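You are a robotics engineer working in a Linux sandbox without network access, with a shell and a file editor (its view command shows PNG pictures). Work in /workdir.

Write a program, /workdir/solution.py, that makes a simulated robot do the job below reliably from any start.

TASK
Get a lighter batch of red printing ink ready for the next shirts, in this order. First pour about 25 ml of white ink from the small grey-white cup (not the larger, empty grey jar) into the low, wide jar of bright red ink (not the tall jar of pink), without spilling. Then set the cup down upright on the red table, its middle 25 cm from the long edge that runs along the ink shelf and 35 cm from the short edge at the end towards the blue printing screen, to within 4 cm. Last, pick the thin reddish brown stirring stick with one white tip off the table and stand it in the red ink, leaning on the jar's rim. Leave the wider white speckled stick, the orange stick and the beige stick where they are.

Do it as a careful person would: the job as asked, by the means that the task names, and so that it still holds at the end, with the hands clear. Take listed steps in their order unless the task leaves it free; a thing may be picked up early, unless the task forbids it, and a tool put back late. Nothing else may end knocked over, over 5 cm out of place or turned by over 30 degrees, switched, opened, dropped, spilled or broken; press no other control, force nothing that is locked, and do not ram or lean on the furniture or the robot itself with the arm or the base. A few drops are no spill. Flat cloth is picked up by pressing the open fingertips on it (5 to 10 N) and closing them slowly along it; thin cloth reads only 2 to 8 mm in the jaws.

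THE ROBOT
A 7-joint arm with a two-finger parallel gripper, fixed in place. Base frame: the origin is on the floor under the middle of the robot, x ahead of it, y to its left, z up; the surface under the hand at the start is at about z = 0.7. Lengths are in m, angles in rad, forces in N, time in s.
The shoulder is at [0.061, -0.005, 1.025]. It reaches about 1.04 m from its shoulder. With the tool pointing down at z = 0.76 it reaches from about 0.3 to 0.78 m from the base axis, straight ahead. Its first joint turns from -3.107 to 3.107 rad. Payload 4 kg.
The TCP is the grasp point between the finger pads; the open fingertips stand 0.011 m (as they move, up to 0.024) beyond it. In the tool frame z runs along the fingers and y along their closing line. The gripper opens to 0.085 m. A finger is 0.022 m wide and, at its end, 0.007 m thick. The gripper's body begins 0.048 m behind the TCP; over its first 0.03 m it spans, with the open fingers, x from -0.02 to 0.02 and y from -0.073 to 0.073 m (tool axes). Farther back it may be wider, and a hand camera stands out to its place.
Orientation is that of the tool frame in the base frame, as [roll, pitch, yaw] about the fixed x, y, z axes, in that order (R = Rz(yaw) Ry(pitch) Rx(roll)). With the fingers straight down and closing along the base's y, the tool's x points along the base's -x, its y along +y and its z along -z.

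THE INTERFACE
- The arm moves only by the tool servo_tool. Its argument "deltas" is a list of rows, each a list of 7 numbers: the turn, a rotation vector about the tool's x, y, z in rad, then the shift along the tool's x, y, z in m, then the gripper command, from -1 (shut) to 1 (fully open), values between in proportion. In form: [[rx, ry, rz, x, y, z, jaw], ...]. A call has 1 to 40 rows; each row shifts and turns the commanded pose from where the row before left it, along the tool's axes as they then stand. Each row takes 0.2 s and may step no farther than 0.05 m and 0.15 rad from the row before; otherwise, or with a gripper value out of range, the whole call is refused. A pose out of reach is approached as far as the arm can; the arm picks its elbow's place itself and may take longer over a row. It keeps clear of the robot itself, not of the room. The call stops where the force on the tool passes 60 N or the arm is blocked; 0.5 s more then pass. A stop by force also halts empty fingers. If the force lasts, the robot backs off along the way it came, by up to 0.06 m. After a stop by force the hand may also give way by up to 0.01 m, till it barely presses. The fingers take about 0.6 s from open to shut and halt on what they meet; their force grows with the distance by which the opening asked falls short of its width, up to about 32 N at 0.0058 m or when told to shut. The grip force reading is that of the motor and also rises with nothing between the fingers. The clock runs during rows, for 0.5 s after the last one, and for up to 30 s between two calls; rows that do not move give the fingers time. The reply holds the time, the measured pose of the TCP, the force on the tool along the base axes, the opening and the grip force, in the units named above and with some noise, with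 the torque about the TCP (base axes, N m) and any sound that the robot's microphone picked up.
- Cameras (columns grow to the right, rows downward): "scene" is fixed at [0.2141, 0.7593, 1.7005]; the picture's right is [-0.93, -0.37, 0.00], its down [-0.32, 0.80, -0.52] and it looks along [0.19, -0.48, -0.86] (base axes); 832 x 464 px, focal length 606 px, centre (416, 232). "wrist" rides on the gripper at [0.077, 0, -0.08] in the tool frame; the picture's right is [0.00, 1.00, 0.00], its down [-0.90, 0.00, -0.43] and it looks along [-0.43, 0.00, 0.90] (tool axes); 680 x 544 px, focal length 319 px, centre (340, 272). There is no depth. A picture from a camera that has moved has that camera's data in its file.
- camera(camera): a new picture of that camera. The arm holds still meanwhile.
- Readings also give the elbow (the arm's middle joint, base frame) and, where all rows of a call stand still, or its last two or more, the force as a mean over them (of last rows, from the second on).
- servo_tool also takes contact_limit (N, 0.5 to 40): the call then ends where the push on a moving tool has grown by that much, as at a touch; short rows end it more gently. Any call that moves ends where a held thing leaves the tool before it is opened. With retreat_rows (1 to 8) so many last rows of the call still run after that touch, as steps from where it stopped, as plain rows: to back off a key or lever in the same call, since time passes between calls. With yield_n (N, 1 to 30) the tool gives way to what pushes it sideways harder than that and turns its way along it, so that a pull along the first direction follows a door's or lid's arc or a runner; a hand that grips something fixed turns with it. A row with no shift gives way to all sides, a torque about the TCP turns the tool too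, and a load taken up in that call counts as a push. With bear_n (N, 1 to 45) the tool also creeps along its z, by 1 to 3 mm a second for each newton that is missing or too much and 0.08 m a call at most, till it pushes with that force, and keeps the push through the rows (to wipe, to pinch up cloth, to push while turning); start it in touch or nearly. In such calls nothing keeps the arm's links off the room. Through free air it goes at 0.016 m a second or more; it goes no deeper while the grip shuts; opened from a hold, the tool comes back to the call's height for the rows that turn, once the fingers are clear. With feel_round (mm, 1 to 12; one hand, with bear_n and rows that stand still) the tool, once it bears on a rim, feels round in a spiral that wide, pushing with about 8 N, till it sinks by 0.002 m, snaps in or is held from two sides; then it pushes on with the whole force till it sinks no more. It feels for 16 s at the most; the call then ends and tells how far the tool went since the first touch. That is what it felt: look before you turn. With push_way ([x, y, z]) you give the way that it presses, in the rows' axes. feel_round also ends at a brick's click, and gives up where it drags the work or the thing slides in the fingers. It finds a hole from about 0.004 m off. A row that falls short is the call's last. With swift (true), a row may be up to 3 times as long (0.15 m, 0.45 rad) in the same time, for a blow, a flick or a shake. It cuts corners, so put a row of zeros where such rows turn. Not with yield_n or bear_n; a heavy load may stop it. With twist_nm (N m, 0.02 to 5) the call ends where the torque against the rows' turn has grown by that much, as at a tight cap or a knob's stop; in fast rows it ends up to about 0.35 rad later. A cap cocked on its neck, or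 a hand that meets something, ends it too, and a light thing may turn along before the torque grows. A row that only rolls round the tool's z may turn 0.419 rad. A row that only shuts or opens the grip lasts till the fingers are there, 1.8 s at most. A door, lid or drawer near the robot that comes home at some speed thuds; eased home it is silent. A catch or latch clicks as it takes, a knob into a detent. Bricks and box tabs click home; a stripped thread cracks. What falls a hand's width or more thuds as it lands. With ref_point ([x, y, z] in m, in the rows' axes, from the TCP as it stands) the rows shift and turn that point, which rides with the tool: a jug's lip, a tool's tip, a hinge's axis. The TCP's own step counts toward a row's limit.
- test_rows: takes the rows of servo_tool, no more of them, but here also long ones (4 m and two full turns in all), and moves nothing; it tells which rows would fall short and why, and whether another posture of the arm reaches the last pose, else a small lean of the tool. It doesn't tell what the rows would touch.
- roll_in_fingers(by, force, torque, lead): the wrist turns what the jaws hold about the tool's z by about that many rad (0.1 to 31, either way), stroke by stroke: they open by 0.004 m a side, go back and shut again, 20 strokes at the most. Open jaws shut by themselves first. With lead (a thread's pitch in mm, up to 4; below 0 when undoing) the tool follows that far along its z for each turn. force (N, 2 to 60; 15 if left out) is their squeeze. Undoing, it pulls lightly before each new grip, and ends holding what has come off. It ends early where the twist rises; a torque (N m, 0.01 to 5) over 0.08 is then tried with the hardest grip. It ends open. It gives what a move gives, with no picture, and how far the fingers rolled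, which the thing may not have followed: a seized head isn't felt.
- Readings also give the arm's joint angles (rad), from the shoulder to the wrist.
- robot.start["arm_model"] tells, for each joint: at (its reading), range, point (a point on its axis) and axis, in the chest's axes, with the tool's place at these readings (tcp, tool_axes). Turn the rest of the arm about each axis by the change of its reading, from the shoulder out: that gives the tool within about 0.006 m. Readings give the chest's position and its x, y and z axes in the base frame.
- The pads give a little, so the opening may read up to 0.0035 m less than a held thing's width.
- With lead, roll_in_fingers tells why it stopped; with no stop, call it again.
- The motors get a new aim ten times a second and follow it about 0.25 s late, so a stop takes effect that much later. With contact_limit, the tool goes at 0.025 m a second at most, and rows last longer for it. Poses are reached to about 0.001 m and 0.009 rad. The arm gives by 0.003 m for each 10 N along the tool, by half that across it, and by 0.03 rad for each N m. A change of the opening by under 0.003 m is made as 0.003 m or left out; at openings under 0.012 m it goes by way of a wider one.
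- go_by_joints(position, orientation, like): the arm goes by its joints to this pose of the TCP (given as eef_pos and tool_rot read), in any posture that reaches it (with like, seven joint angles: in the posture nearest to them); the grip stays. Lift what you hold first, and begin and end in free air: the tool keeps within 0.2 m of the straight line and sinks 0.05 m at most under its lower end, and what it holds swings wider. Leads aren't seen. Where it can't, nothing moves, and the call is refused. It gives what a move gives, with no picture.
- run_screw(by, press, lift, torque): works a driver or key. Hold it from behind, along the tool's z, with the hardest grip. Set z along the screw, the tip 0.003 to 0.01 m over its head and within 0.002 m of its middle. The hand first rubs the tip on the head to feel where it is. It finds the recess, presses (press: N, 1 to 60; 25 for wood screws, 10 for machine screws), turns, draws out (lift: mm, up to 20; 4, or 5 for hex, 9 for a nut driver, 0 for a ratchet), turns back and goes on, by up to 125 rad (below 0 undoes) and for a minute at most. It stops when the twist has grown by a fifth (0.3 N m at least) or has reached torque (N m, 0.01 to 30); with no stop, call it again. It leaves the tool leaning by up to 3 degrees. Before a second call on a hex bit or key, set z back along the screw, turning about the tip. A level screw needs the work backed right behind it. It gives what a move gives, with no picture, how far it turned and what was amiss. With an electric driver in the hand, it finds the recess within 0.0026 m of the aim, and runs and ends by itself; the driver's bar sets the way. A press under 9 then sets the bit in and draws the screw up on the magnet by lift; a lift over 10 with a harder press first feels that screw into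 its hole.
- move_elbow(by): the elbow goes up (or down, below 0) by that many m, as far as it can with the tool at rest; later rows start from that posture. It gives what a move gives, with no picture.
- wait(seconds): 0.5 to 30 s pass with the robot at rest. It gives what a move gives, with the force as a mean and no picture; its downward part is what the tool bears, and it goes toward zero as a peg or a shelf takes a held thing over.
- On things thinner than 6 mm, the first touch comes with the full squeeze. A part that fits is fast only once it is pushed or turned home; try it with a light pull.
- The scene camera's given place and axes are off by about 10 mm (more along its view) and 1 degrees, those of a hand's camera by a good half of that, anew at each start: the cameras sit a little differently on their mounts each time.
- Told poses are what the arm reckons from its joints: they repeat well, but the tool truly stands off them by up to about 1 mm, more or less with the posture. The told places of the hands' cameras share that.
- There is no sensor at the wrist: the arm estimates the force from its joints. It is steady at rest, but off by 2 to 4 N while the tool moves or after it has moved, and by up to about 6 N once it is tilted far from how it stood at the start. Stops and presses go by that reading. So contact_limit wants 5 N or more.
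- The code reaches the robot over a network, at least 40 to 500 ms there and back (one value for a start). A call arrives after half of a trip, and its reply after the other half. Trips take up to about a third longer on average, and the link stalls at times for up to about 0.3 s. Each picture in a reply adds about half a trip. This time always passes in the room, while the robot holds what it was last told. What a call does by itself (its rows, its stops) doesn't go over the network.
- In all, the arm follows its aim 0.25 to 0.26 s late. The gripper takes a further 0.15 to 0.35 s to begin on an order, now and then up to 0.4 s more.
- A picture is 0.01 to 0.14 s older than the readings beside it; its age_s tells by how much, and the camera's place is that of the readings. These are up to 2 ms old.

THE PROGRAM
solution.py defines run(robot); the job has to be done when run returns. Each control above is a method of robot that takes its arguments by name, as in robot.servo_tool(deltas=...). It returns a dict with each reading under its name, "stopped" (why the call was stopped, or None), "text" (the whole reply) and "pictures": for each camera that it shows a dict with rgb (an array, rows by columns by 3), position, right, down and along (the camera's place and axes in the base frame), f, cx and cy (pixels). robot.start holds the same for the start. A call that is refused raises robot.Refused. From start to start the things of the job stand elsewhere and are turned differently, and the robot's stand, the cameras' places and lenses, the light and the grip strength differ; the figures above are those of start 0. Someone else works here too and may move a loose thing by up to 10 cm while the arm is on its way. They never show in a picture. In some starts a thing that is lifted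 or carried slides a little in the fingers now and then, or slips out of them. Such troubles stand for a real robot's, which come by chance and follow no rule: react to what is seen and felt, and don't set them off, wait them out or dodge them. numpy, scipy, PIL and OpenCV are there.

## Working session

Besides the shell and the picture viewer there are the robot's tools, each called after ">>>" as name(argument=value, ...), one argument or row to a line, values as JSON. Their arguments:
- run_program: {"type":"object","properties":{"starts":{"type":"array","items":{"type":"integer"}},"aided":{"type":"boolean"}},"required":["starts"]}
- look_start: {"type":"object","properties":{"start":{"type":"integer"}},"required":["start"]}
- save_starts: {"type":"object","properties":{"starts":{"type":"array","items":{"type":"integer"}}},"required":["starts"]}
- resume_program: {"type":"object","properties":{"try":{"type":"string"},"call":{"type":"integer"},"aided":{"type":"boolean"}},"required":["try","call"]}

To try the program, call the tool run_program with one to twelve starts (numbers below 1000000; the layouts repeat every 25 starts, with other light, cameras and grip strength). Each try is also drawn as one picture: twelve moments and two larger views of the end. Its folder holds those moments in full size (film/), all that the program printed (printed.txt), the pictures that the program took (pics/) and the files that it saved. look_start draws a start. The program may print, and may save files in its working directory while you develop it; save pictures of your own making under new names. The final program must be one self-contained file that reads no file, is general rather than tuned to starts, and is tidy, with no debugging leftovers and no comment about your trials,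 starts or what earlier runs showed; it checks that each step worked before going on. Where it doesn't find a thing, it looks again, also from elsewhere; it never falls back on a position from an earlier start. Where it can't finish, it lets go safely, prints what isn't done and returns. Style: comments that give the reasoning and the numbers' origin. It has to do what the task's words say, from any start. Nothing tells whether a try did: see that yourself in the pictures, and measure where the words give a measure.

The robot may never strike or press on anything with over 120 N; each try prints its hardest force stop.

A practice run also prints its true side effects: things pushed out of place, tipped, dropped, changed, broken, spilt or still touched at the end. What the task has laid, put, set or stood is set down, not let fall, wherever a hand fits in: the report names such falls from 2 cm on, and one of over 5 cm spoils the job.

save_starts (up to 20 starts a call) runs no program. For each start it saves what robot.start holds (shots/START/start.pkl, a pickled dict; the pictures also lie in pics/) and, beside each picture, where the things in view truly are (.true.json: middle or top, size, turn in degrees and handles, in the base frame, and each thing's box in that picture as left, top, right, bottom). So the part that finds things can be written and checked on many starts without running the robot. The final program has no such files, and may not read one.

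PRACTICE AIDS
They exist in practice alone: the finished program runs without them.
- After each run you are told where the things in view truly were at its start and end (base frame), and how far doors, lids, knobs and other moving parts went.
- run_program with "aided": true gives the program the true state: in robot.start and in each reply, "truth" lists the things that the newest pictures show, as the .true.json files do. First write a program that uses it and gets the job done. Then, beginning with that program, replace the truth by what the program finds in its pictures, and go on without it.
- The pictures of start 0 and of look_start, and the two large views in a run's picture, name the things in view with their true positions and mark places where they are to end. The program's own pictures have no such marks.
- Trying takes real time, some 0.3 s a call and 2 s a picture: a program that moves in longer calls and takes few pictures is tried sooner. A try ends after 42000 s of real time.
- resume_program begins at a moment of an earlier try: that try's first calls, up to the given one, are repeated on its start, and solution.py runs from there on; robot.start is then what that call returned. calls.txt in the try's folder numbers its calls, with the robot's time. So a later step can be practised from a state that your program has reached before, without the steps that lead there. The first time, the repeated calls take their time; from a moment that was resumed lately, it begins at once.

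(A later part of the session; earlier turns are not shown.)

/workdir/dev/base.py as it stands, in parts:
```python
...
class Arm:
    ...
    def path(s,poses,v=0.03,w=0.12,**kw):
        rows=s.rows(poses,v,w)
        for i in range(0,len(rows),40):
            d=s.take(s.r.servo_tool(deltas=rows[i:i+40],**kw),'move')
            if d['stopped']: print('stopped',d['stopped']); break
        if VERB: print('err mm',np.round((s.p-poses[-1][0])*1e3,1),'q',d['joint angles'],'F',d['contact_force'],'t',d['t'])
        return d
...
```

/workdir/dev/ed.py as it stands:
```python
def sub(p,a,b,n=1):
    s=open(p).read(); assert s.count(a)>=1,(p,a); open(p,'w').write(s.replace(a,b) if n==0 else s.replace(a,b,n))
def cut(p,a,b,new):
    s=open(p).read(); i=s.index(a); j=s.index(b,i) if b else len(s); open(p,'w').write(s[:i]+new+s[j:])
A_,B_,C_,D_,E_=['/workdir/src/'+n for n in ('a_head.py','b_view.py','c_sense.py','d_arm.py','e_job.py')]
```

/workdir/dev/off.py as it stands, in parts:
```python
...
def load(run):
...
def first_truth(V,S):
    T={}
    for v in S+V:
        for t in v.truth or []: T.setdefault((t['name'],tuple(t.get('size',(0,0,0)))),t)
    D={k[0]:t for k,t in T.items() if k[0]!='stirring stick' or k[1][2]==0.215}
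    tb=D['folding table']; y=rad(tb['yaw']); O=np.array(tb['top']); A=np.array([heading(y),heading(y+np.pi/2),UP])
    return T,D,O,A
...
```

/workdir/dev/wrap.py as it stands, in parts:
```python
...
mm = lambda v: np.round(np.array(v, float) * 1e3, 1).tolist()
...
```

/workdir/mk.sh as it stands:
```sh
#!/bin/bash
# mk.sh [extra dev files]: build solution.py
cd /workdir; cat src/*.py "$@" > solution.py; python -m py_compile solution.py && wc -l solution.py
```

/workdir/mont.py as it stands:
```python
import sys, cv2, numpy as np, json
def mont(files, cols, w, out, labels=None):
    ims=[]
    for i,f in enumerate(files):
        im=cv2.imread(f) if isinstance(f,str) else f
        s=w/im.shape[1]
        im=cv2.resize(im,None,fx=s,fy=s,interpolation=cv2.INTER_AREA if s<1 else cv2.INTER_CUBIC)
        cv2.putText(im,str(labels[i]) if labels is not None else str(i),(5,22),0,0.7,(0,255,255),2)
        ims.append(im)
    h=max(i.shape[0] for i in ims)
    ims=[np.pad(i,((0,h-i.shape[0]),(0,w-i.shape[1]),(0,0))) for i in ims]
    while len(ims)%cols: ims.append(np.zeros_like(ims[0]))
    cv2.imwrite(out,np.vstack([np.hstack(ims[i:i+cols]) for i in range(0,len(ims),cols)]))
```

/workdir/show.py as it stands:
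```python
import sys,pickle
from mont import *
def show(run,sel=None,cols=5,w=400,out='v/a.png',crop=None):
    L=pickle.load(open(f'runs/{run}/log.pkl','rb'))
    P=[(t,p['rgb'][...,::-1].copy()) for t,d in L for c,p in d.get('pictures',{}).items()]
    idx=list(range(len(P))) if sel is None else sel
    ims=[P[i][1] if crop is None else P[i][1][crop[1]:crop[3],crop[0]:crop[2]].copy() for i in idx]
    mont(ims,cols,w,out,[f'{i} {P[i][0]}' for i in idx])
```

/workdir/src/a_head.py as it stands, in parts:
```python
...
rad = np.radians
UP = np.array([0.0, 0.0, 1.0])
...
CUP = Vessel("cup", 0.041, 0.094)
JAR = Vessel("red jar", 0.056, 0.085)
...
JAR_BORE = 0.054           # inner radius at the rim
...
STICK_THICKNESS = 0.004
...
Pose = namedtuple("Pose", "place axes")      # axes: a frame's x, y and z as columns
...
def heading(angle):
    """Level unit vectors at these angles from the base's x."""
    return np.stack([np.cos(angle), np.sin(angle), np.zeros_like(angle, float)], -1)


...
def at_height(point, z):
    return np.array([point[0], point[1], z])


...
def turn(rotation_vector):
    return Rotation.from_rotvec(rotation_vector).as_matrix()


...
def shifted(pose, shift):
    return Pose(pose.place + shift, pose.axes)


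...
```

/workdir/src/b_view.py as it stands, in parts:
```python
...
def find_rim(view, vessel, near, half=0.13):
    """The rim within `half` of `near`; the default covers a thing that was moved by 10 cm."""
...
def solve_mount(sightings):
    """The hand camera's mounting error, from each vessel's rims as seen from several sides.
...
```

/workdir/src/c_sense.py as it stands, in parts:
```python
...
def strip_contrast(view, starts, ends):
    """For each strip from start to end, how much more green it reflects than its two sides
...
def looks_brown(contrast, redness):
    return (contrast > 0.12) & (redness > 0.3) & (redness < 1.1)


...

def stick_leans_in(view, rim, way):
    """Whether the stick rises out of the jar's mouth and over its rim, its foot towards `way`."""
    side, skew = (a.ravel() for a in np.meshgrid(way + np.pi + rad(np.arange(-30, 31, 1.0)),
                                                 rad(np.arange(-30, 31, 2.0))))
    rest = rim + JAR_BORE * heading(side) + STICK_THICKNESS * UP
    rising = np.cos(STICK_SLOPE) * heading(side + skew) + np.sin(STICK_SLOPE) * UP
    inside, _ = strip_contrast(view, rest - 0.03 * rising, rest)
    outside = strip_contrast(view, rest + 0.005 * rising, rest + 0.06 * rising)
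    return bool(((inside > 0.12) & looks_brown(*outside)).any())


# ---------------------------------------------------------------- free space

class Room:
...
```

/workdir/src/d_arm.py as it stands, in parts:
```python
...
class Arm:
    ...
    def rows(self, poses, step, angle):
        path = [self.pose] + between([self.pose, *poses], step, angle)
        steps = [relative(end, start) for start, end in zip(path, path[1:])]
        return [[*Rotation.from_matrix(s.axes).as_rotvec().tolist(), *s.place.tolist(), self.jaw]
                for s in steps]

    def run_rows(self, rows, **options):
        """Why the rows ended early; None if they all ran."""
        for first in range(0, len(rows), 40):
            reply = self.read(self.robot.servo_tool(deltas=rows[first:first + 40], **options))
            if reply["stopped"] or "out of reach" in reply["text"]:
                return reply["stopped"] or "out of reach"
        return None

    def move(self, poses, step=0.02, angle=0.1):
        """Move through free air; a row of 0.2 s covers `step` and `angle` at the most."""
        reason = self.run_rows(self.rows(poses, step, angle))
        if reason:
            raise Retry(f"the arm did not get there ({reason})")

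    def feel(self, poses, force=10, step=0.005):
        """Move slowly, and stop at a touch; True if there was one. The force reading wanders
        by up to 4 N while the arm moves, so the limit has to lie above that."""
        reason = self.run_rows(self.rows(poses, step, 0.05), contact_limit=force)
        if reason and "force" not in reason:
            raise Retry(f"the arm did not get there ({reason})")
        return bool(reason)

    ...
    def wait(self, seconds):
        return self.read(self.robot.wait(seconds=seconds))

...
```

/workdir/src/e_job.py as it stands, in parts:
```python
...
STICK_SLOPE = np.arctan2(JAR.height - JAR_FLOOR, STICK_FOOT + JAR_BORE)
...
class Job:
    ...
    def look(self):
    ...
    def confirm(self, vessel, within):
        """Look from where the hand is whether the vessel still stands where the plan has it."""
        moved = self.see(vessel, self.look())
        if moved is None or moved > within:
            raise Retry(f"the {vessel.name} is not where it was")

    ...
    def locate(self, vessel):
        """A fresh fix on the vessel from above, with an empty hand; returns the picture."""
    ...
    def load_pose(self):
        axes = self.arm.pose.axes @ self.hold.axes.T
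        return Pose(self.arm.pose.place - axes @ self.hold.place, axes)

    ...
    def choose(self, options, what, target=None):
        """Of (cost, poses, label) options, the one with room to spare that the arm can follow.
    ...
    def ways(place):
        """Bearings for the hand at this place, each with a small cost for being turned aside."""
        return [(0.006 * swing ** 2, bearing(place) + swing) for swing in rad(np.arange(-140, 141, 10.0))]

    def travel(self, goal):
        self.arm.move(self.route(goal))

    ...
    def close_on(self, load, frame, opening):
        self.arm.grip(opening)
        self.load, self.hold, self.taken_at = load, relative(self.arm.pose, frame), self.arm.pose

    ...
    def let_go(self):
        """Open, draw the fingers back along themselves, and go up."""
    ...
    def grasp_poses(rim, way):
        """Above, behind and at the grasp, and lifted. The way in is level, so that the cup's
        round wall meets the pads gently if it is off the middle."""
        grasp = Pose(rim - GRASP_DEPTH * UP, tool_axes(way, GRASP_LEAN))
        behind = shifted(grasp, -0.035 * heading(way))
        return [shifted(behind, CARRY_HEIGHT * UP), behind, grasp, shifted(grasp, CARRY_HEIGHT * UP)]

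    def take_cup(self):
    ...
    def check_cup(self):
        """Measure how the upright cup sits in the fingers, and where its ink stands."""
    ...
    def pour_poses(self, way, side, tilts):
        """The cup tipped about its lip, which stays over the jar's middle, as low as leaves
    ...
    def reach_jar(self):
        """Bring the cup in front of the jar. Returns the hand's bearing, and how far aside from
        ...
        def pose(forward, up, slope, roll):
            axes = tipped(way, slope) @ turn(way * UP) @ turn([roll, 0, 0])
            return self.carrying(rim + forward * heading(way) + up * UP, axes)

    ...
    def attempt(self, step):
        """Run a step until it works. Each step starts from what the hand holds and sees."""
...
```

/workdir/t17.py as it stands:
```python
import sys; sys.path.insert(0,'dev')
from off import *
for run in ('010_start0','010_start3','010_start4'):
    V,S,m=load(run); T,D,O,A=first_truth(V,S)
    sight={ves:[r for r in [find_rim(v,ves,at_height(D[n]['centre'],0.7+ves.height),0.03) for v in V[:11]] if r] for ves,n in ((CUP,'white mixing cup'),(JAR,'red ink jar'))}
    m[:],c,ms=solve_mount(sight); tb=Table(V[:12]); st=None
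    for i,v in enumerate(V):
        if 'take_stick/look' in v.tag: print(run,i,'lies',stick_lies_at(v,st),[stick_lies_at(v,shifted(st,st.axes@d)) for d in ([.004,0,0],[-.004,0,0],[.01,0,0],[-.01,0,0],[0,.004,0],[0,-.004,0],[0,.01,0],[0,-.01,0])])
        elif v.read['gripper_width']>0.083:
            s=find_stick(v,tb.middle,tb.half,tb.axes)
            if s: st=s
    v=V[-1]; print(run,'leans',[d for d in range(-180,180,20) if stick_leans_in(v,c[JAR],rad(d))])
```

```bash
cd /workdir && cat > t18.py <<'EOF'
import sys; sys.path.insert(0,'dev')
from off import *
V,S,m=load('010_start0'); T,D,O,A=first_truth(V,S)
sight={ves:[r for r in [find_rim(v,ves,at_height(D[n]['centre'],0.7+ves.height),0.03) for v in V[:11]] if r] for ves,n in ((CUP,'white mixing cup'),(JAR,'red ink jar'))}
m[:],c,ms=solve_mount(sight); v=V[-1]; rim=c[JAR]; way=rad(-30)
side, skew = (a.ravel() for a in np.meshgrid(way + np.pi + rad(np.arange(-30, 31, 1.0)), rad(np.arange(-30, 31, 2.0))))
rest = rim + JAR_BORE * heading(side) + STICK_THICKNESS * UP
rising = np.cos(STICK_SLOPE) * heading(side + skew) + np.sin(STICK_SLOPE) * UP
i,ir = strip_contrast(v, rest - 0.03 * rising, rest); o,orr = strip_contrast(v, rest + 0.005 * rising, rest + 0.06 * rising)
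for k in np.argsort(-o)[:5]: print(np.degrees([side[k],skew[k]]).round(),i[k],ir[k],o[k],orr[k])
for k in np.argsort(-i)[:5]: print(np.degrees([side[k],skew[k]]).round(),i[k],ir[k],o[k],orr[k])
im=v.rgb[150:340,150:420,::-1].astype(np.uint8); cv2.imwrite('v/a.png',cv2.resize(im,None,fx=4,fy=4,interpolation=cv2.INTER_CUBIC))
EOF
python t18.py
```

```text
[154. -16.] -0.44034195 0.80202293 0.5380981 0.7416173
[152.  -4.] -0.8760433 0.7894876 0.53499794 0.7405928
[148.   2.] -0.25048113 0.7747504 0.5346198 0.73898846
[149.   0.] -0.2217226 0.7819537 0.53425765 0.7405806
[154. -10.] -0.33629847 0.6941055 0.5281391 0.7450835
[150.  30.] 0.49365902 0.7468903 -0.17809057 1.0923781
[129.   0.] 0.4249544 0.19198653 -0.061398983 1.0264543
[133.   8.] 0.4157157 0.18738112 -0.048685074 1.0305941
[134.  10.] 0.39274216 0.19912371 -0.081294775 1.0587265
[129.  -2.] 0.36783504 0.14414226 -0.067299604 1.0186551
```

View /workdir/v/a.png

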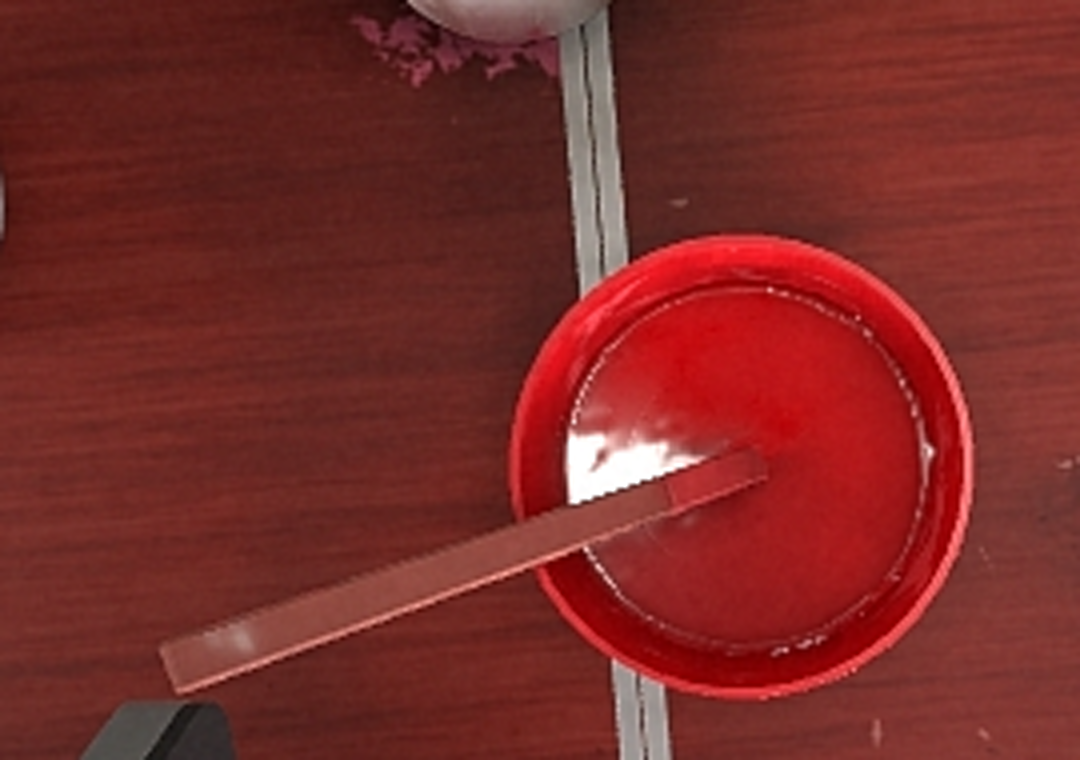

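```bash
cd /workdir && cat > /tmp/e.py <<'EOF'
import sys; sys.path.insert(0,'/workdir/dev')
from ed import *
cut(C_,'def stick_leans_in(','# ---------------------------------------------------------------- free space','''def stick_leans_in(view, rim, way):
    """Whether the stick, its foot towards `way`, covers the jar's red wall and goes on over the
    rim. Outside it may be brighter or darker than what lies under it."""
    side, skew = (a.ravel() for a in np.meshgrid(way + np.pi + rad(np.arange(-30, 31, 1.0)),
                                                 rad(np.arange(-30, 31, 2.0))))
    rest = rim + JAR_BORE * heading(side) + STICK_THICKNESS * UP
    rising = np.cos(STICK_SLOPE) * heading(side + skew) + np.sin(STICK_SLOPE) * UP
    on_wall = strip_contrast(view, rest - 0.008 * rising, rest + 0.002 * rising)
    contrast, redness = strip_contrast(view, rest + 0.005 * rising, rest + 0.06 * rising)
    return bool((looks_brown(*on_wall) & looks_brown(abs(contrast), redness)).any())


''')
EOF
python /tmp/e.py; ./mk.sh dev/wrap.py; python t17.py | grep leans
cat > dev/x_weigh.py <<'EOF'

def weigh(self, tag):
    """dev: hang the cup 1.5 mm over the table, open, and compare forces."""
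    p = self.arm.pose
    a = self.arm.wait(8)['mean force']
    self.arm.jaw = 1.0; self.arm.run_rows([[0] * 6 + [1.0]]); self.arm.wait(0.5)
    b = self.arm.wait(8)['mean force']
    print('WEIGH', tag, np.round(np.subtract(b, a), 3), mm(self.arm.pose.place - p.place))
def _pour(self):
    self.locate(CUP)
    options = [(cost, self.grasp_poses(self.rims[CUP], way), way) for cost, way in self.ways(self.rims[CUP])]
    (above, behind, *_), way = self.choose(options, "take the cup", CUP)
    self.travel(above); self.confirm(CUP, 0.006); self.arm.feel([behind]); self.confirm(CUP, 0.006)
    _, behind, grasp, lifted = self.grasp_poses(self.rims[CUP], way)
    self.arm.feel([behind, grasp])
    for k in range(2):
        self.close_on(CUP, Pose(self.rims[CUP], turn(way * UP)), 2 * CUP.radius - 0.006)
        self.check_cup(); print('ink', mm(self.load_pose().place[2] - self.ink[2]))
        self.arm.move([shifted(grasp, 0.003 * UP)], step=0.002)
        weigh(self, k); self.load = None
        self.arm.move([grasp], step=0.002)
    self.let_go()
def _run(robot):
    job = Job(robot); job.attempt(job.survey); job.attempt(lambda: _pour(job))
EOF
./mk.sh dev/wrap.py dev/x_weigh.py
```

```text
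1248 solution.py
010_start0 leans [-60, -40, -20, 0]
010_start3 leans []
010_start4 leans []
1272 solution.py
```

>>> run_program(
  starts=[0,3,5,7,27,31],
)

```text
start 0: the program ran to its end; ended at 149 s after 55 calls; force stops 0; side effects: none; picture: runs/011_start0/film.png
truly, at the start (base frame, m): white mixing cup middle [0.32, 0.492, 0.747], turned 142.0 degrees; red ink jar middle [0.452, 0.381, 0.743], turned 81.0 degrees; folding table top [0.474, 0.262, 0.7], turned -45.0 degrees; stirring stick middle [0.546, 0.037, 0.702], turned -45.0 degrees; red jar top [0.452, 0.381, 0.704], turned 81.0 degrees
truly, at the end (base frame, m): white mixing cup middle [0.322, 0.491, 0.747], turned 142.0 degrees; red ink jar middle [0.452, 0.381, 0.743], turned 81.0 degrees; folding table top [0.474, 0.262, 0.7], turned -45.0 degrees; stirring stick middle [0.546, 0.037, 0.702], turned -45.0 degrees; red jar top [0.452, 0.381, 0.704], turned 81.0 degrees; empty grey jar middle [0.338, 0.642, 0.766], turned -45.0 degrees; sponge middle [0.168, 0.359, 0.718]; paper sheet middle [0.186, 0.359, 0.7], its own corners [[0.096, 0.279, 0.7], [0.246, 0.255, 0.7], [0.275, 0.439, 0.7], [0.125, 0.462, 0.7]], 100% lying open; pink jar middle [0.54, 0.549, 0.778], turned -45.0 degrees; open mixing tub middle [0.081, 0.541, 0.748], turned -45.0 degrees; stirring stick middle [0.637, 0.507, 0.811], turned 179.0 degrees; spray head middle [0.169, 0.821, 0.788], turned -45.0 degrees; green jar middle [0.636, 0.491, 0.78], turned -45.0 degrees; flat stick middle [-0.003, 0.517, 0.702], turned 46.0 degrees; spray bottle middle [0.176, 0.813, 0.757], turned -45.0 degrees
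ink 56.7
WEIGH 0 [-0.91 -0.22  1.5 ] [0.4, -0.1, 0.6]
ink 57.1
WEIGH 1 [-0.54  0.14  0.85] [0.4, 0.7, 1.0]
end at 148.8 calls 54 low elbow 1.3009

start 3: the program ran to its end; ended at 147 s after 54 calls; force stops 0; side effects: none; picture: runs/011_start3/film.png
truly, at the start (base frame, m): white mixing cup middle [0.348, -0.009, 0.747], turned -161.0 degrees; red ink jar middle [0.506, -0.102, 0.743], turned -138.0 degrees; folding table top [0.47, -0.15, 0.7], turned -90.0 degrees; stirring stick middle [0.362, -0.36, 0.702], turned -90.0 degrees; open mixing tub middle [0.39, 0.325, 0.748], turned -90.0 degrees; sponge middle [0.322, 0.135, 0.718]; empty grey jar middle [0.643, 0.215, 0.766], turned -90.0 degrees; paper sheet middle [0.335, 0.122, 0.7], its own corners [[0.215, 0.129, 0.7], [0.304, 0.006, 0.7], [0.455, 0.115, 0.7], [0.366, 0.238, 0.7]], 100% lying open; spray head middle [0.65, 0.46, 0.788], turned -90.0 degrees; flat stick middle [0.314, 0.368, 0.702], turned 1.0 degrees
truly, at the end (base frame, m): white mixing cup middle [0.347, -0.007, 0.747], turned -161.0 degrees; red ink jar middle [0.506, -0.102, 0.743], turned -138.0 degrees; folding table top [0.47, -0.15, 0.7], turned -90.0 degrees; stirring stick middle [0.362, -0.36, 0.702], turned -90.0 degrees; sponge middle [0.322, 0.135, 0.718]; paper sheet middle [0.335, 0.122, 0.7], its own corners [[0.215, 0.129, 0.7], [0.304, 0.006, 0.7], [0.455, 0.115, 0.7], [0.366, 0.238, 0.7]], 100% lying open; pink jar middle [0.72, 0.006, 0.778], turned -90.0 degrees; open mixing tub middle [0.39, 0.325, 0.748], turned -90.0 degrees
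ink 60.4
WEIGH 0 [0.22 0.   2.32] [0.1, -0.1, -0.1]
ink 57.8
WEIGH 1 [0.23 0.3  2.19] [-0.3, 0.2, 1.1]
end at 146.7 calls 54 low elbow 1.3171

start 5: the program ran to its end; ended at 138 s after 54 calls; force stops 0; side effects: none; picture: runs/011_start5/film.png
truly, at the start (base frame, m): white mixing cup middle [0.268, 0.329, 0.747], turned -146.0 degrees; red ink jar middle [0.447, 0.421, 0.743], turned 35.0 degrees; folding table top [0.403, 0.332, 0.7], turned -45.0 degrees; stirring stick middle [0.476, 0.108, 0.702], turned -45.0 degrees; sponge middle [0.097, 0.429, 0.718]; paper sheet middle [0.115, 0.429, 0.7], its own corners [[0.026, 0.349, 0.7], [0.176, 0.325, 0.7], [0.205, 0.509, 0.7], [0.055, 0.533, 0.7]], 100% lying open; pink jar middle [0.47, 0.619, 0.778], turned -45.0 degrees; empty grey jar middle [0.267, 0.713, 0.766], turned -45.0 degrees; open mixing tub middle [0.011, 0.612, 0.748], turned -45.0 degrees; stirring stick middle [0.566, 0.577, 0.811], turned 179.0 degrees
truly, at the end (base frame, m): white mixing cup middle [0.267, 0.331, 0.747], turned -145.0 degrees; red ink jar middle [0.447, 0.421, 0.743], turned 35.0 degrees; folding table top [0.403, 0.332, 0.7], turned -45.0 degrees; stirring stick middle [0.476, 0.108, 0.702], turned -45.0 degrees; red jar top [0.447, 0.421, 0.704], turned 35.0 degrees; sponge middle [0.097, 0.429, 0.718]; paper sheet middle [0.115, 0.429, 0.7], its own corners [[0.026, 0.349, 0.7], [0.176, 0.325, 0.7], [0.205, 0.509, 0.7], [0.055, 0.533, 0.7]], 100% lying open; pink jar middle [0.47, 0.619, 0.778], turned -45.0 degrees; open mixing tub middle [0.011, 0.612, 0.748], turned -45.0 degrees; empty grey jar middle [0.267, 0.713, 0.766], turned -45.0 degrees; stirring stick middle [0.566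, 0.577, 0.811], turned 179.0 degrees
ink 55.7
WEIGH 0 [-0.25  0.39  2.35] [-0.3, -0.7, 0.7]
ink 55.4
WEIGH 1 [ 0.06 -0.17  2.51] [0.0, -0.4, 1.2]
end at 138.2 calls 54 low elbow 1.3121

start 7: the program ran to its end; ended at 144 s after 54 calls; force stops 0; side effects: none; picture: runs/011_start7/film.png
truly, at the start (base frame, m): white mixing cup middle [0.345, 0.389, 0.747], turned 46.0 degrees; red ink jar middle [0.524, 0.346, 0.743], turned 64.0 degrees; folding table top [0.474, 0.262, 0.7], turned -45.0 degrees; stirring stick middle [0.546, 0.037, 0.702], turned -45.0 degrees
truly, at the end (base frame, m): white mixing cup middle [0.347, 0.389, 0.747], turned 46.0 degrees; red ink jar middle [0.524, 0.346, 0.743], turned 64.0 degrees; folding table top [0.474, 0.262, 0.7], turned -45.0 degrees; stirring stick middle [0.546, 0.037, 0.702], turned -45.0 degrees; red jar top [0.524, 0.346, 0.704], turned 64.0 degrees; sponge middle [0.168, 0.359, 0.718]; paper sheet middle [0.186, 0.359, 0.7], its own corners [[0.096, 0.279, 0.7], [0.246, 0.255, 0.7], [0.275, 0.439, 0.7], [0.125, 0.462, 0.7]], 100% lying open; empty grey jar middle [0.338, 0.642, 0.766], turned -45.0 degrees; pink jar middle [0.54, 0.549, 0.778], turned -45.0 degrees; open mixing tub middle [0.081, 0.541, 0.748], turned -45.0 degrees; stirring stick middle [0.637, 0.507, 0.811], turned 179.0 degrees; green jar middle [0.636, 0.491, 0.78], turned -45.0 degrees; flat stick middle [-0.003, 0.517, 0.702], turned 46.0 degrees
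ink 54.3
WEIGH 0 [-0.03  0.12  3.37] [0.0, -0.6, 0.6]
ink 54.2
WEIGH 1 [1.07 0.35 2.42] [-0.2, -0.8, 0.8]
end at 143.6 calls 54 low elbow 1.291

start 27: the program ran to its end; ended at 137 s after 54 calls; force stops 0; side effects: none; picture: runs/011_start27/film.png
truly, at the start (base frame, m): white mixing cup middle [0.414, 0.419, 0.747], turned 52.0 degrees; red ink jar middle [0.624, 0.405, 0.743], turned -70.0 degrees; folding table top [0.58, 0.297, 0.7], turned -45.0 degrees; stirring stick middle [0.652, 0.073, 0.702], turned -45.0 degrees; sponge middle [0.274, 0.394, 0.718]; open mixing tub middle [0.187, 0.576, 0.748], turned -45.0 degrees; paper sheet middle [0.292, 0.394, 0.7], its own corners [[0.202, 0.314, 0.7], [0.352, 0.29, 0.7], [0.381, 0.474, 0.7], [0.231, 0.498, 0.7]], 100% lying open; flat stick middle [0.103, 0.553, 0.702], turned 46.0 degrees
truly, at the end (base frame, m): white mixing cup middle [0.413, 0.418, 0.747], turned 52.0 degrees; red ink jar middle [0.624, 0.405, 0.743], turned -70.0 degrees; folding table top [0.58, 0.297, 0.7], turned -45.0 degrees; stirring stick middle [0.652, 0.073, 0.702], turned -45.0 degrees; red jar top [0.624, 0.405, 0.704], turned -70.0 degrees; sponge middle [0.274, 0.394, 0.718]; paper sheet middle [0.292, 0.394, 0.7], its own corners [[0.202, 0.314, 0.7], [0.352, 0.29, 0.7], [0.381, 0.474, 0.7], [0.231, 0.498, 0.7]], 100% lying open; open mixing tub middle [0.187, 0.576, 0.748], turned -45.0 degrees; empty grey jar middle [0.444, 0.678, 0.766], turned -45.0 degrees; pink jar middle [0.646, 0.584, 0.778], turned -45.0 degrees; stirring stick middle [0.743, 0.542, 0.811], turned 179.0 degrees; flat stick middle [0.103, 0.553, 0.702], turned 46.0 degrees; green jar middle [0.742, 0.526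, 0.78], turned -45.0 degrees
ink 59.3
WEIGH 0 [-0.06 -0.43  2.06] [0.0, -0.3, 0.8]
ink 59.7
WEIGH 1 [ 0.47 -0.18  1.76] [-0.1, -0.2, 0.8]
end at 136.5 calls 54 low elbow 1.2371

start 31: the program ran to its end; ended at 158 s after 54 calls; force stops 0; side effects: none; picture: runs/011_start31/film.png
truly, at the start (base frame, m): white mixing cup middle [0.592, 0.132, 0.747], turned -8.0 degrees; red ink jar middle [0.498, -0.067, 0.743], turned 147.0 degrees; folding table top [0.47, -0.1, 0.7], turned -90.0 degrees; stirring stick middle [0.362, -0.31, 0.702], turned -90.0 degrees; red jar top [0.498, -0.067, 0.704], turned 147.0 degrees; pink jar middle [0.72, 0.056, 0.778], turned -90.0 degrees; stirring stick middle [0.758, -0.043, 0.811], turned 134.0 degrees; sponge middle [0.322, 0.185, 0.718]; green jar middle [0.747, -0.053, 0.78], turned -90.0 degrees; paper sheet middle [0.335, 0.172, 0.7], its own corners [[0.215, 0.179, 0.7], [0.304, 0.056, 0.7], [0.455, 0.165, 0.7], [0.366, 0.288, 0.7]], 100% lying open; empty grey jar middle [0.643, 0.265, 0.766], turned -90.0 degrees
truly, at the end (base frame, m): white mixing cup middle [0.592, 0.133, 0.747], turned -11.0 degrees; red ink jar middle [0.498, -0.067, 0.743], turned 147.0 degrees; folding table top [0.47, -0.1, 0.7], turned -90.0 degrees; stirring stick middle [0.362, -0.31, 0.702], turned -90.0 degrees; pink jar middle [0.72, 0.056, 0.778], turned -90.0 degrees; empty grey jar middle [0.643, 0.265, 0.766], turned -90.0 degrees; stirring stick middle [0.758, -0.043, 0.811], turned 134.0 degrees; green jar middle [0.747, -0.053, 0.78], turned -90.0 degrees; sponge middle [0.322, 0.185, 0.718]; paper sheet middle [0.335, 0.172, 0.7], its own corners [[0.215, 0.179, 0.7], [0.304, 0.056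, 0.7], [0.455, 0.165, 0.7], [0.366, 0.288, 0.7]], 100% lying open; open mixing tub middle [0.39, 0.375, 0.748], turned -90.0 degrees; spray head middle [0.65, 0.51, 0.788], turned -90.0 degrees; blue jar middle [0.788, -0.155, 0.778], turned -90.0 degrees
ink 54.2
WEIGH 0 [-1.42 -0.21  0.08] [-0.3, 0.1, 1.0]
ink 53.4
WEIGH 1 [-0.68  0.66  3.14] [0.5, 0.2, 0.8]
end at 158.2 calls 54 low elbow 1.2819
```

```bash
cd /workdir && python - <<'EOF'
import pickle,numpy as np
L=pickle.load(open('runs/006_start0/log.pkl','rb'))
i=0;on=False
for t,d in L:
    for c,p in d.get('pictures',{}).items():
        if any(k in t for k in('74','76','78','82','before')): print(i,t)
        i+=1
    if t.startswith('cam') and t.endswith(' a'): on=any(k in t for k in('74','76','82'))
    if t.endswith(' b'): on=False
    if on and 'mean force' in d: print('   ',d['t'],d['mean force'],d['wrist_torque'],d['eef_pos'],d['joint angles'])
EOF
python -c "
from show import *
show('006_start0',[3,16,17,18,19,20,21,22,23,24,25,26],4,470)
"
```

```text
3 cam before
16 cam 74 a
    197.1 [1.65, 3.2, -1.2] [-0.52, 0.24, 0.15] [0.4171, 0.4006, 0.8445] [0.668, 0.977, 0.3, 1.21, -0.789, 1.492, -0.691]
    198.9 [1.62, 3.17, -1.21] [-0.52, 0.25, 0.16] [0.4171, 0.4006, 0.8445] [0.668, 0.977, 0.3, 1.21, -0.789, 1.492, -0.691]
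    200.7 [1.64, 3.13, -1.24] [-0.51, 0.23, 0.15] [0.4171, 0.4006, 0.8445] [0.668, 0.977, 0.3, 1.21, -0.789, 1.492, -0.691]
    202.4 [1.64, 3.11, -1.2] [-0.51, 0.25, 0.14] [0.4171, 0.4006, 0.8445] [0.668, 0.977, 0.3, 1.21, -0.789, 1.492, -0.691]
    204.2 [1.64, 3.1, -1.22] [-0.49, 0.25, 0.15] [0.4171, 0.4006, 0.8445] [0.668, 0.977, 0.3, 1.21, -0.789, 1.492, -0.691]
17 cam 74 b
18 cam after 74
19 cam 76 a
    229.6 [0.98, 1.17, -3.7] [-0.03, 0.45, -0.06] [0.4185, 0.3997, 0.843] [0.644, 1.0, 0.29, 1.187, -0.805, 1.522, -0.675]
    231.4 [0.97, 1.19, -3.66] [-0.03, 0.45, -0.06] [0.4185, 0.3997, 0.8431] [0.644, 1.0, 0.29, 1.187, -0.805, 1.522, -0.675]
    233.2 [0.99, 1.21, -3.62] [-0.03, 0.46, -0.05] [0.4185, 0.3997, 0.8431] [0.644, 1.0, 0.29, 1.187, -0.805, 1.522, -0.675]
    234.9 [1.02, 1.24, -3.59] [-0.05, 0.47, -0.05] [0.4185, 0.3997, 0.8431] [0.644, 1.0, 0.29, 1.187, -0.805, 1.522, -0.675]
    236.7 [1.0, 1.23, -3.57] [-0.03, 0.47, -0.05] [0.4186, 0.3997, 0.8431] [0.644, 1.0, 0.29, 1.187, -0.805, 1.522, -0.675]
20 cam 76 b
21 cam after 76
22 cam 78 a
23 cam 78 b
24 cam after 78
25 cam 82 a
    295.0 [0.67, 0.61, -1.67] [-0.11, 0.19, -0.06] [0.4209, 0.3989, 0.8416] [0.574, 1.059, 0.218, 1.122, -0.812, 1.585, -0.672]
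    296.8 [0.69, 0.6, -1.61] [-0.08, 0.21, -0.05] [0.4209, 0.3989, 0.8416] [0.574, 1.059, 0.218, 1.122, -0.812, 1.585, -0.672]
    298.5 [0.7, 0.59, -1.56] [-0.09, 0.2, -0.03] [0.4209, 0.3989, 0.8416] [0.574, 1.059, 0.218, 1.122, -0.812, 1.585, -0.672]
    300.3 [0.71, 0.58, -1.53] [-0.1, 0.21, -0.04] [0.4209, 0.3989, 0.8416] [0.574, 1.059, 0.218, 1.122, -0.812, 1.585, -0.672]
    302.1 [0.73, 0.6, -1.48] [-0.1, 0.19, -0.04] [0.4209, 0.3989, 0.8416] [0.574, 1.059, 0.218, 1.122, -0.812, 1.585, -0.672]
26 cam 82 b
27 cam after 82
```

View /workdir/v/a.png

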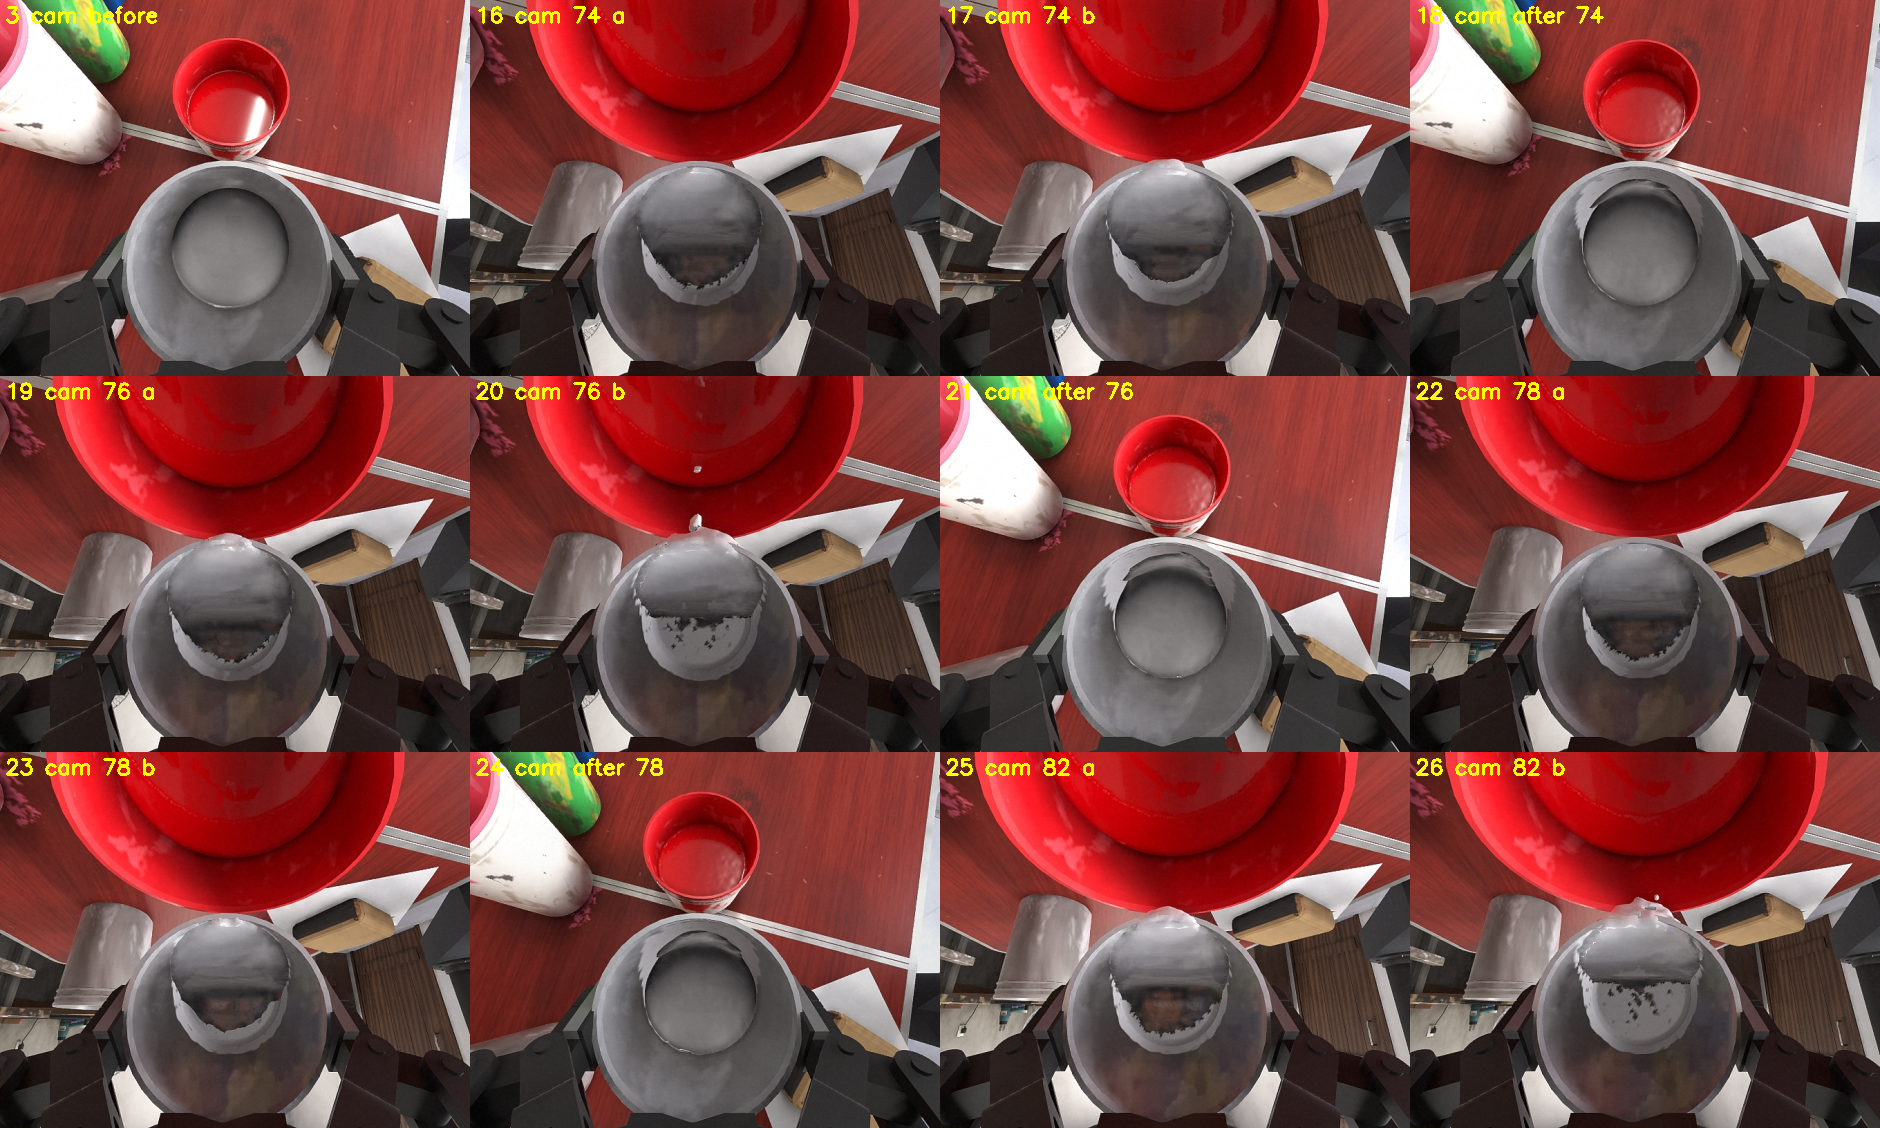

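```bash
cd /workdir && cat > dev/x_cal.py <<'EOF'

def level(self, tag, n=2):
    for k in range(n):
        self.arm.wait(2); self.check_cup()
        print(tag, 'level', None if self.ink is None else mm((self.ink - self.load_pose().place) @ self.load_pose().axes), 't', self.robot.t, 'real', round(time.time() - T0))
def _pour(self):
    if self.load is not CUP: self.take_cup()
    way, side = self.reach_jar()
    print('plan', np.degrees([way, side]).round()); level(self, 'static', 1)
    self.arm.move(self.pour_poses(way, side, rad([0, 15, 30]))); self.confirm(JAR, 0.008)
    self.arm.move(self.pour_poses(way, side, rad([15, 0]))); level(self, 'woken')
    for deg in (84, 90):
        self.arm.move(self.pour_poses(way, side, rad([15, 30]))); self.confirm(JAR, 0.008)
        path = self.pour_poses(way, side, rad(np.linspace(30, deg, 10)))
        self.arm.run_rows(self.arm.rows(path[1:], 0.02, 0.12) + [[0] * 6 + [self.arm.jaw]] * 3)
        t0 = self.arm.reply['t']; f0 = self.arm.reply['mean force']; F = [(0, f0)]
        while self.robot.t < t0 + 12:
            r = self.arm.wait(0.5); F.append((round(r['t'] - t0, 1), np.round(np.subtract(r['mean force'], f0), 2).tolist()))
            if len(F) > 2 and F[-1][1][2] - F[1][1][2] > 0.3: break
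        self.arm.look()
        self.arm.move(path[::-1][1:] + self.pour_poses(way, side, rad([15, 0])), 0.02, 0.12)
        print(deg, F); level(self, f'after {deg}', 3)
def _run(robot):
    global T0; T0 = time.time()
    job = Job(robot); job.attempt(job.survey); job.attempt(lambda: _pour(job)); job.attempt(job.set_cup_down); job.locate(JAR)
EOF
./mk.sh dev/wrap.py dev/x_cal.py
```

```text
1273 solution.py
```

>>> run_program(
  starts=[0,7],
  aided=true,
)

```text
start 0: the program ran to its end; ended at 213 s after 107 calls; force stops 0; side effects: none; picture: runs/012_start0/film.png
truly, at the start (base frame, m): white mixing cup middle [0.32, 0.492, 0.747], turned 142.0 degrees; red ink jar middle [0.452, 0.381, 0.743], turned 81.0 degrees; folding table top [0.474, 0.262, 0.7], turned -45.0 degrees; stirring stick middle [0.546, 0.037, 0.702], turned -45.0 degrees; red jar top [0.452, 0.381, 0.704], turned 81.0 degrees
truly, at the end (base frame, m): white mixing cup middle [0.658, 0.276, 0.747], turned 128.0 degrees; red ink jar middle [0.452, 0.381, 0.743], turned 81.0 degrees; folding table top [0.474, 0.262, 0.7], turned -45.0 degrees; stirring stick middle [0.546, 0.037, 0.702], turned -45.0 degrees; red jar top [0.452, 0.381, 0.704], turned 81.0 degrees; pink jar middle [0.54, 0.549, 0.778], turned -45.0 degrees; stirring stick middle [0.637, 0.507, 0.811], turned 179.0 degrees; green jar middle [0.636, 0.491, 0.78], turned -45.0 degrees; sponge middle [0.168, 0.359, 0.718]; paper sheet middle [0.186, 0.359, 0.7], its own corners [[0.096, 0.279, 0.7], [0.246, 0.255, 0.7], [0.275, 0.439, 0.7], [0.125, 0.462, 0.7]], 100% lying open; empty grey jar middle [0.338, 0.642, 0.766], turned -45.0 degrees; blue jar middle [0.737, 0.448, 0.778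], turned -45.0 degrees; stirring stick middle [0.775, 0.342, 0.757], turned -86.0 degrees
plan [-30.   0.]
static level [-0.8, 0.2, -56.4] t 101.9 real 107
woken level [-0.5, 0.0, -56.7] t 111.2 real 192
woken level [-0.5, 0.1, -56.8] t 115.2 real 199
84 [(0, [0.95, 1.12, -2.96]), (1.2, [0.19, -0.22, 0.12]), (2.6, [0.18, -0.23, 0.23]), (3.9, [0.16, -0.23, 0.28]), (5.1, [0.16, -0.22, 0.3]), (6.4, [0.17, -0.2, 0.37]), (7.7, [0.18, -0.2, 0.41]), (9.0, [0.2, -0.21, 0.4]), (10.2, [0.21, -0.18, 0.37]), (11.5, [0.21, -0.16, 0.35]), (12.8, [0.25, -0.16, 0.36])]
after 84 level [-0.4, -0.4, -71.1] t 141.8 real 1064
after 84 level None t 145.6 real 1072
after 84 level [-0.6, -0.3, -71.0] t 149.5 real 1081
90 [(0, [1.01, 1.16, -0.97]), (1.3, [0.18, -0.07, -0.27]), (2.6, [0.21, -0.07, -0.21]), (3.9, [0.23, -0.08, -0.16]), (5.1, [0.21, -0.08, -0.16]), (6.4, [0.19, -0.07, -0.13]), (7.7, [0.19, -0.09, -0.11]), (8.9, [0.2, -0.11, -0.1]), (10.2, [0.22, -0.1, -0.09]), (11.5, [0.23, -0.11, -0.09]), (12.7, [0.25, -0.12, -0.04])]
after 90 level [0.7, 0.8, -75.0] t 177.7 real 1512
after 90 level None t 181.7 real 1521
after 90 level None t 185.6 real 1529
end at 212.7 calls 104 low elbow 1.2111

start 7: the program ran to its end; ended at 196 s after 103 calls; force stops 0; side effects: none; picture: runs/012_start7/film.png
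truly, at the start (base frame, m): white mixing cup middle [0.345, 0.389, 0.747], turned 46.0 degrees; red ink jar middle [0.524, 0.346, 0.743], turned 64.0 degrees; folding table top [0.474, 0.262, 0.7], turned -45.0 degrees; stirring stick middle [0.546, 0.037, 0.702], turned -45.0 degrees
truly, at the end (base frame, m): white mixing cup middle [0.656, 0.273, 0.747], turned 50.0 degrees; red ink jar middle [0.524, 0.346, 0.743], turned 64.0 degrees; folding table top [0.474, 0.262, 0.7], turned -45.0 degrees; stirring stick middle [0.546, 0.037, 0.702], turned -45.0 degrees; red jar top [0.524, 0.346, 0.704], turned 64.0 degrees; stirring stick middle [0.637, 0.507, 0.811], turned 179.0 degrees; green jar middle [0.636, 0.491, 0.78], turned -45.0 degrees; pink jar middle [0.54, 0.549, 0.778], turned -45.0 degrees; blue jar middle [0.737, 0.448, 0.778], turned -45.0 degrees; stirring stick middle [0.775, 0.342, 0.757], turned -86.0 degrees; yellow mixing cup middle [0.818, 0.346, 0.729], turned -45.0 degrees; empty grey jar middle [0.338, 0.642, 0.766], turned -45.0 degrees; paper sheet middle [0.186, 0.359, 0.7], its own corners [[0.096, 0.279, 0.7], [0.246, 0.255, 0.7], [0.275, 0.439, 0.7], [0.125, 0.462, 0.7]], 100% lying open; oil pouch middle [0.809, 0.127, 0.802], turned -45.0 degrees; sponge middle [0.168, 0.359, 0.718]
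plan [ -7. -20.]
static level [-0.8, 0.9, -54.3] t 97.4 real 105
woken level [-0.2, 1.0, -54.0] t 106.1 real 185
woken level [-0.6, 0.7, -53.6] t 109.8 real 192
84 [(0, [1.62, -1.11, -2.22]), (1.2, [0.43, -0.21, -0.22]), (2.4, [0.44, -0.17, -0.09]), (3.5, [0.45, -0.17, -0.02]), (4.7, [0.48, -0.14, 0.05]), (5.9, [0.46, -0.14, 0.08]), (7.1, [0.48, -0.1, 0.14])]
after 84 level [1.2, -0.4, -73.9] t 130.0 real 1020
after 84 level [1.1, -0.4, -74.0] t 133.6 real 1029
after 84 level [0.4, -1.3, -69.5] t 137.3 real 1036
90 [(0, [2.05, -1.08, -2.48]), (1.2, [0.22, 0.03, 0.0]), (2.4, [0.25, 0.07, 0.05]), (3.6, [0.23, 0.07, 0.09]), (4.7, [0.24, 0.07, 0.12]), (5.9, [0.23, 0.05, 0.15]), (7.1, [0.26, 0.07, 0.11]), (8.3, [0.26, 0.07, 0.12]), (9.5, [0.29, 0.02, 0.13]), (10.7, [0.31, 0.05, 0.17]), (11.9, [0.31, 0.05, 0.19]), (13.0, [0.33, 0.02, 0.21])]
after 90 level None t 163.3 real 1931
after 90 level [-0.2, 0.1, -78.7] t 167.0 real 1939
after 90 level None t 170.6 real 1947
end at 195.9 calls 101 low elbow 1.165
```

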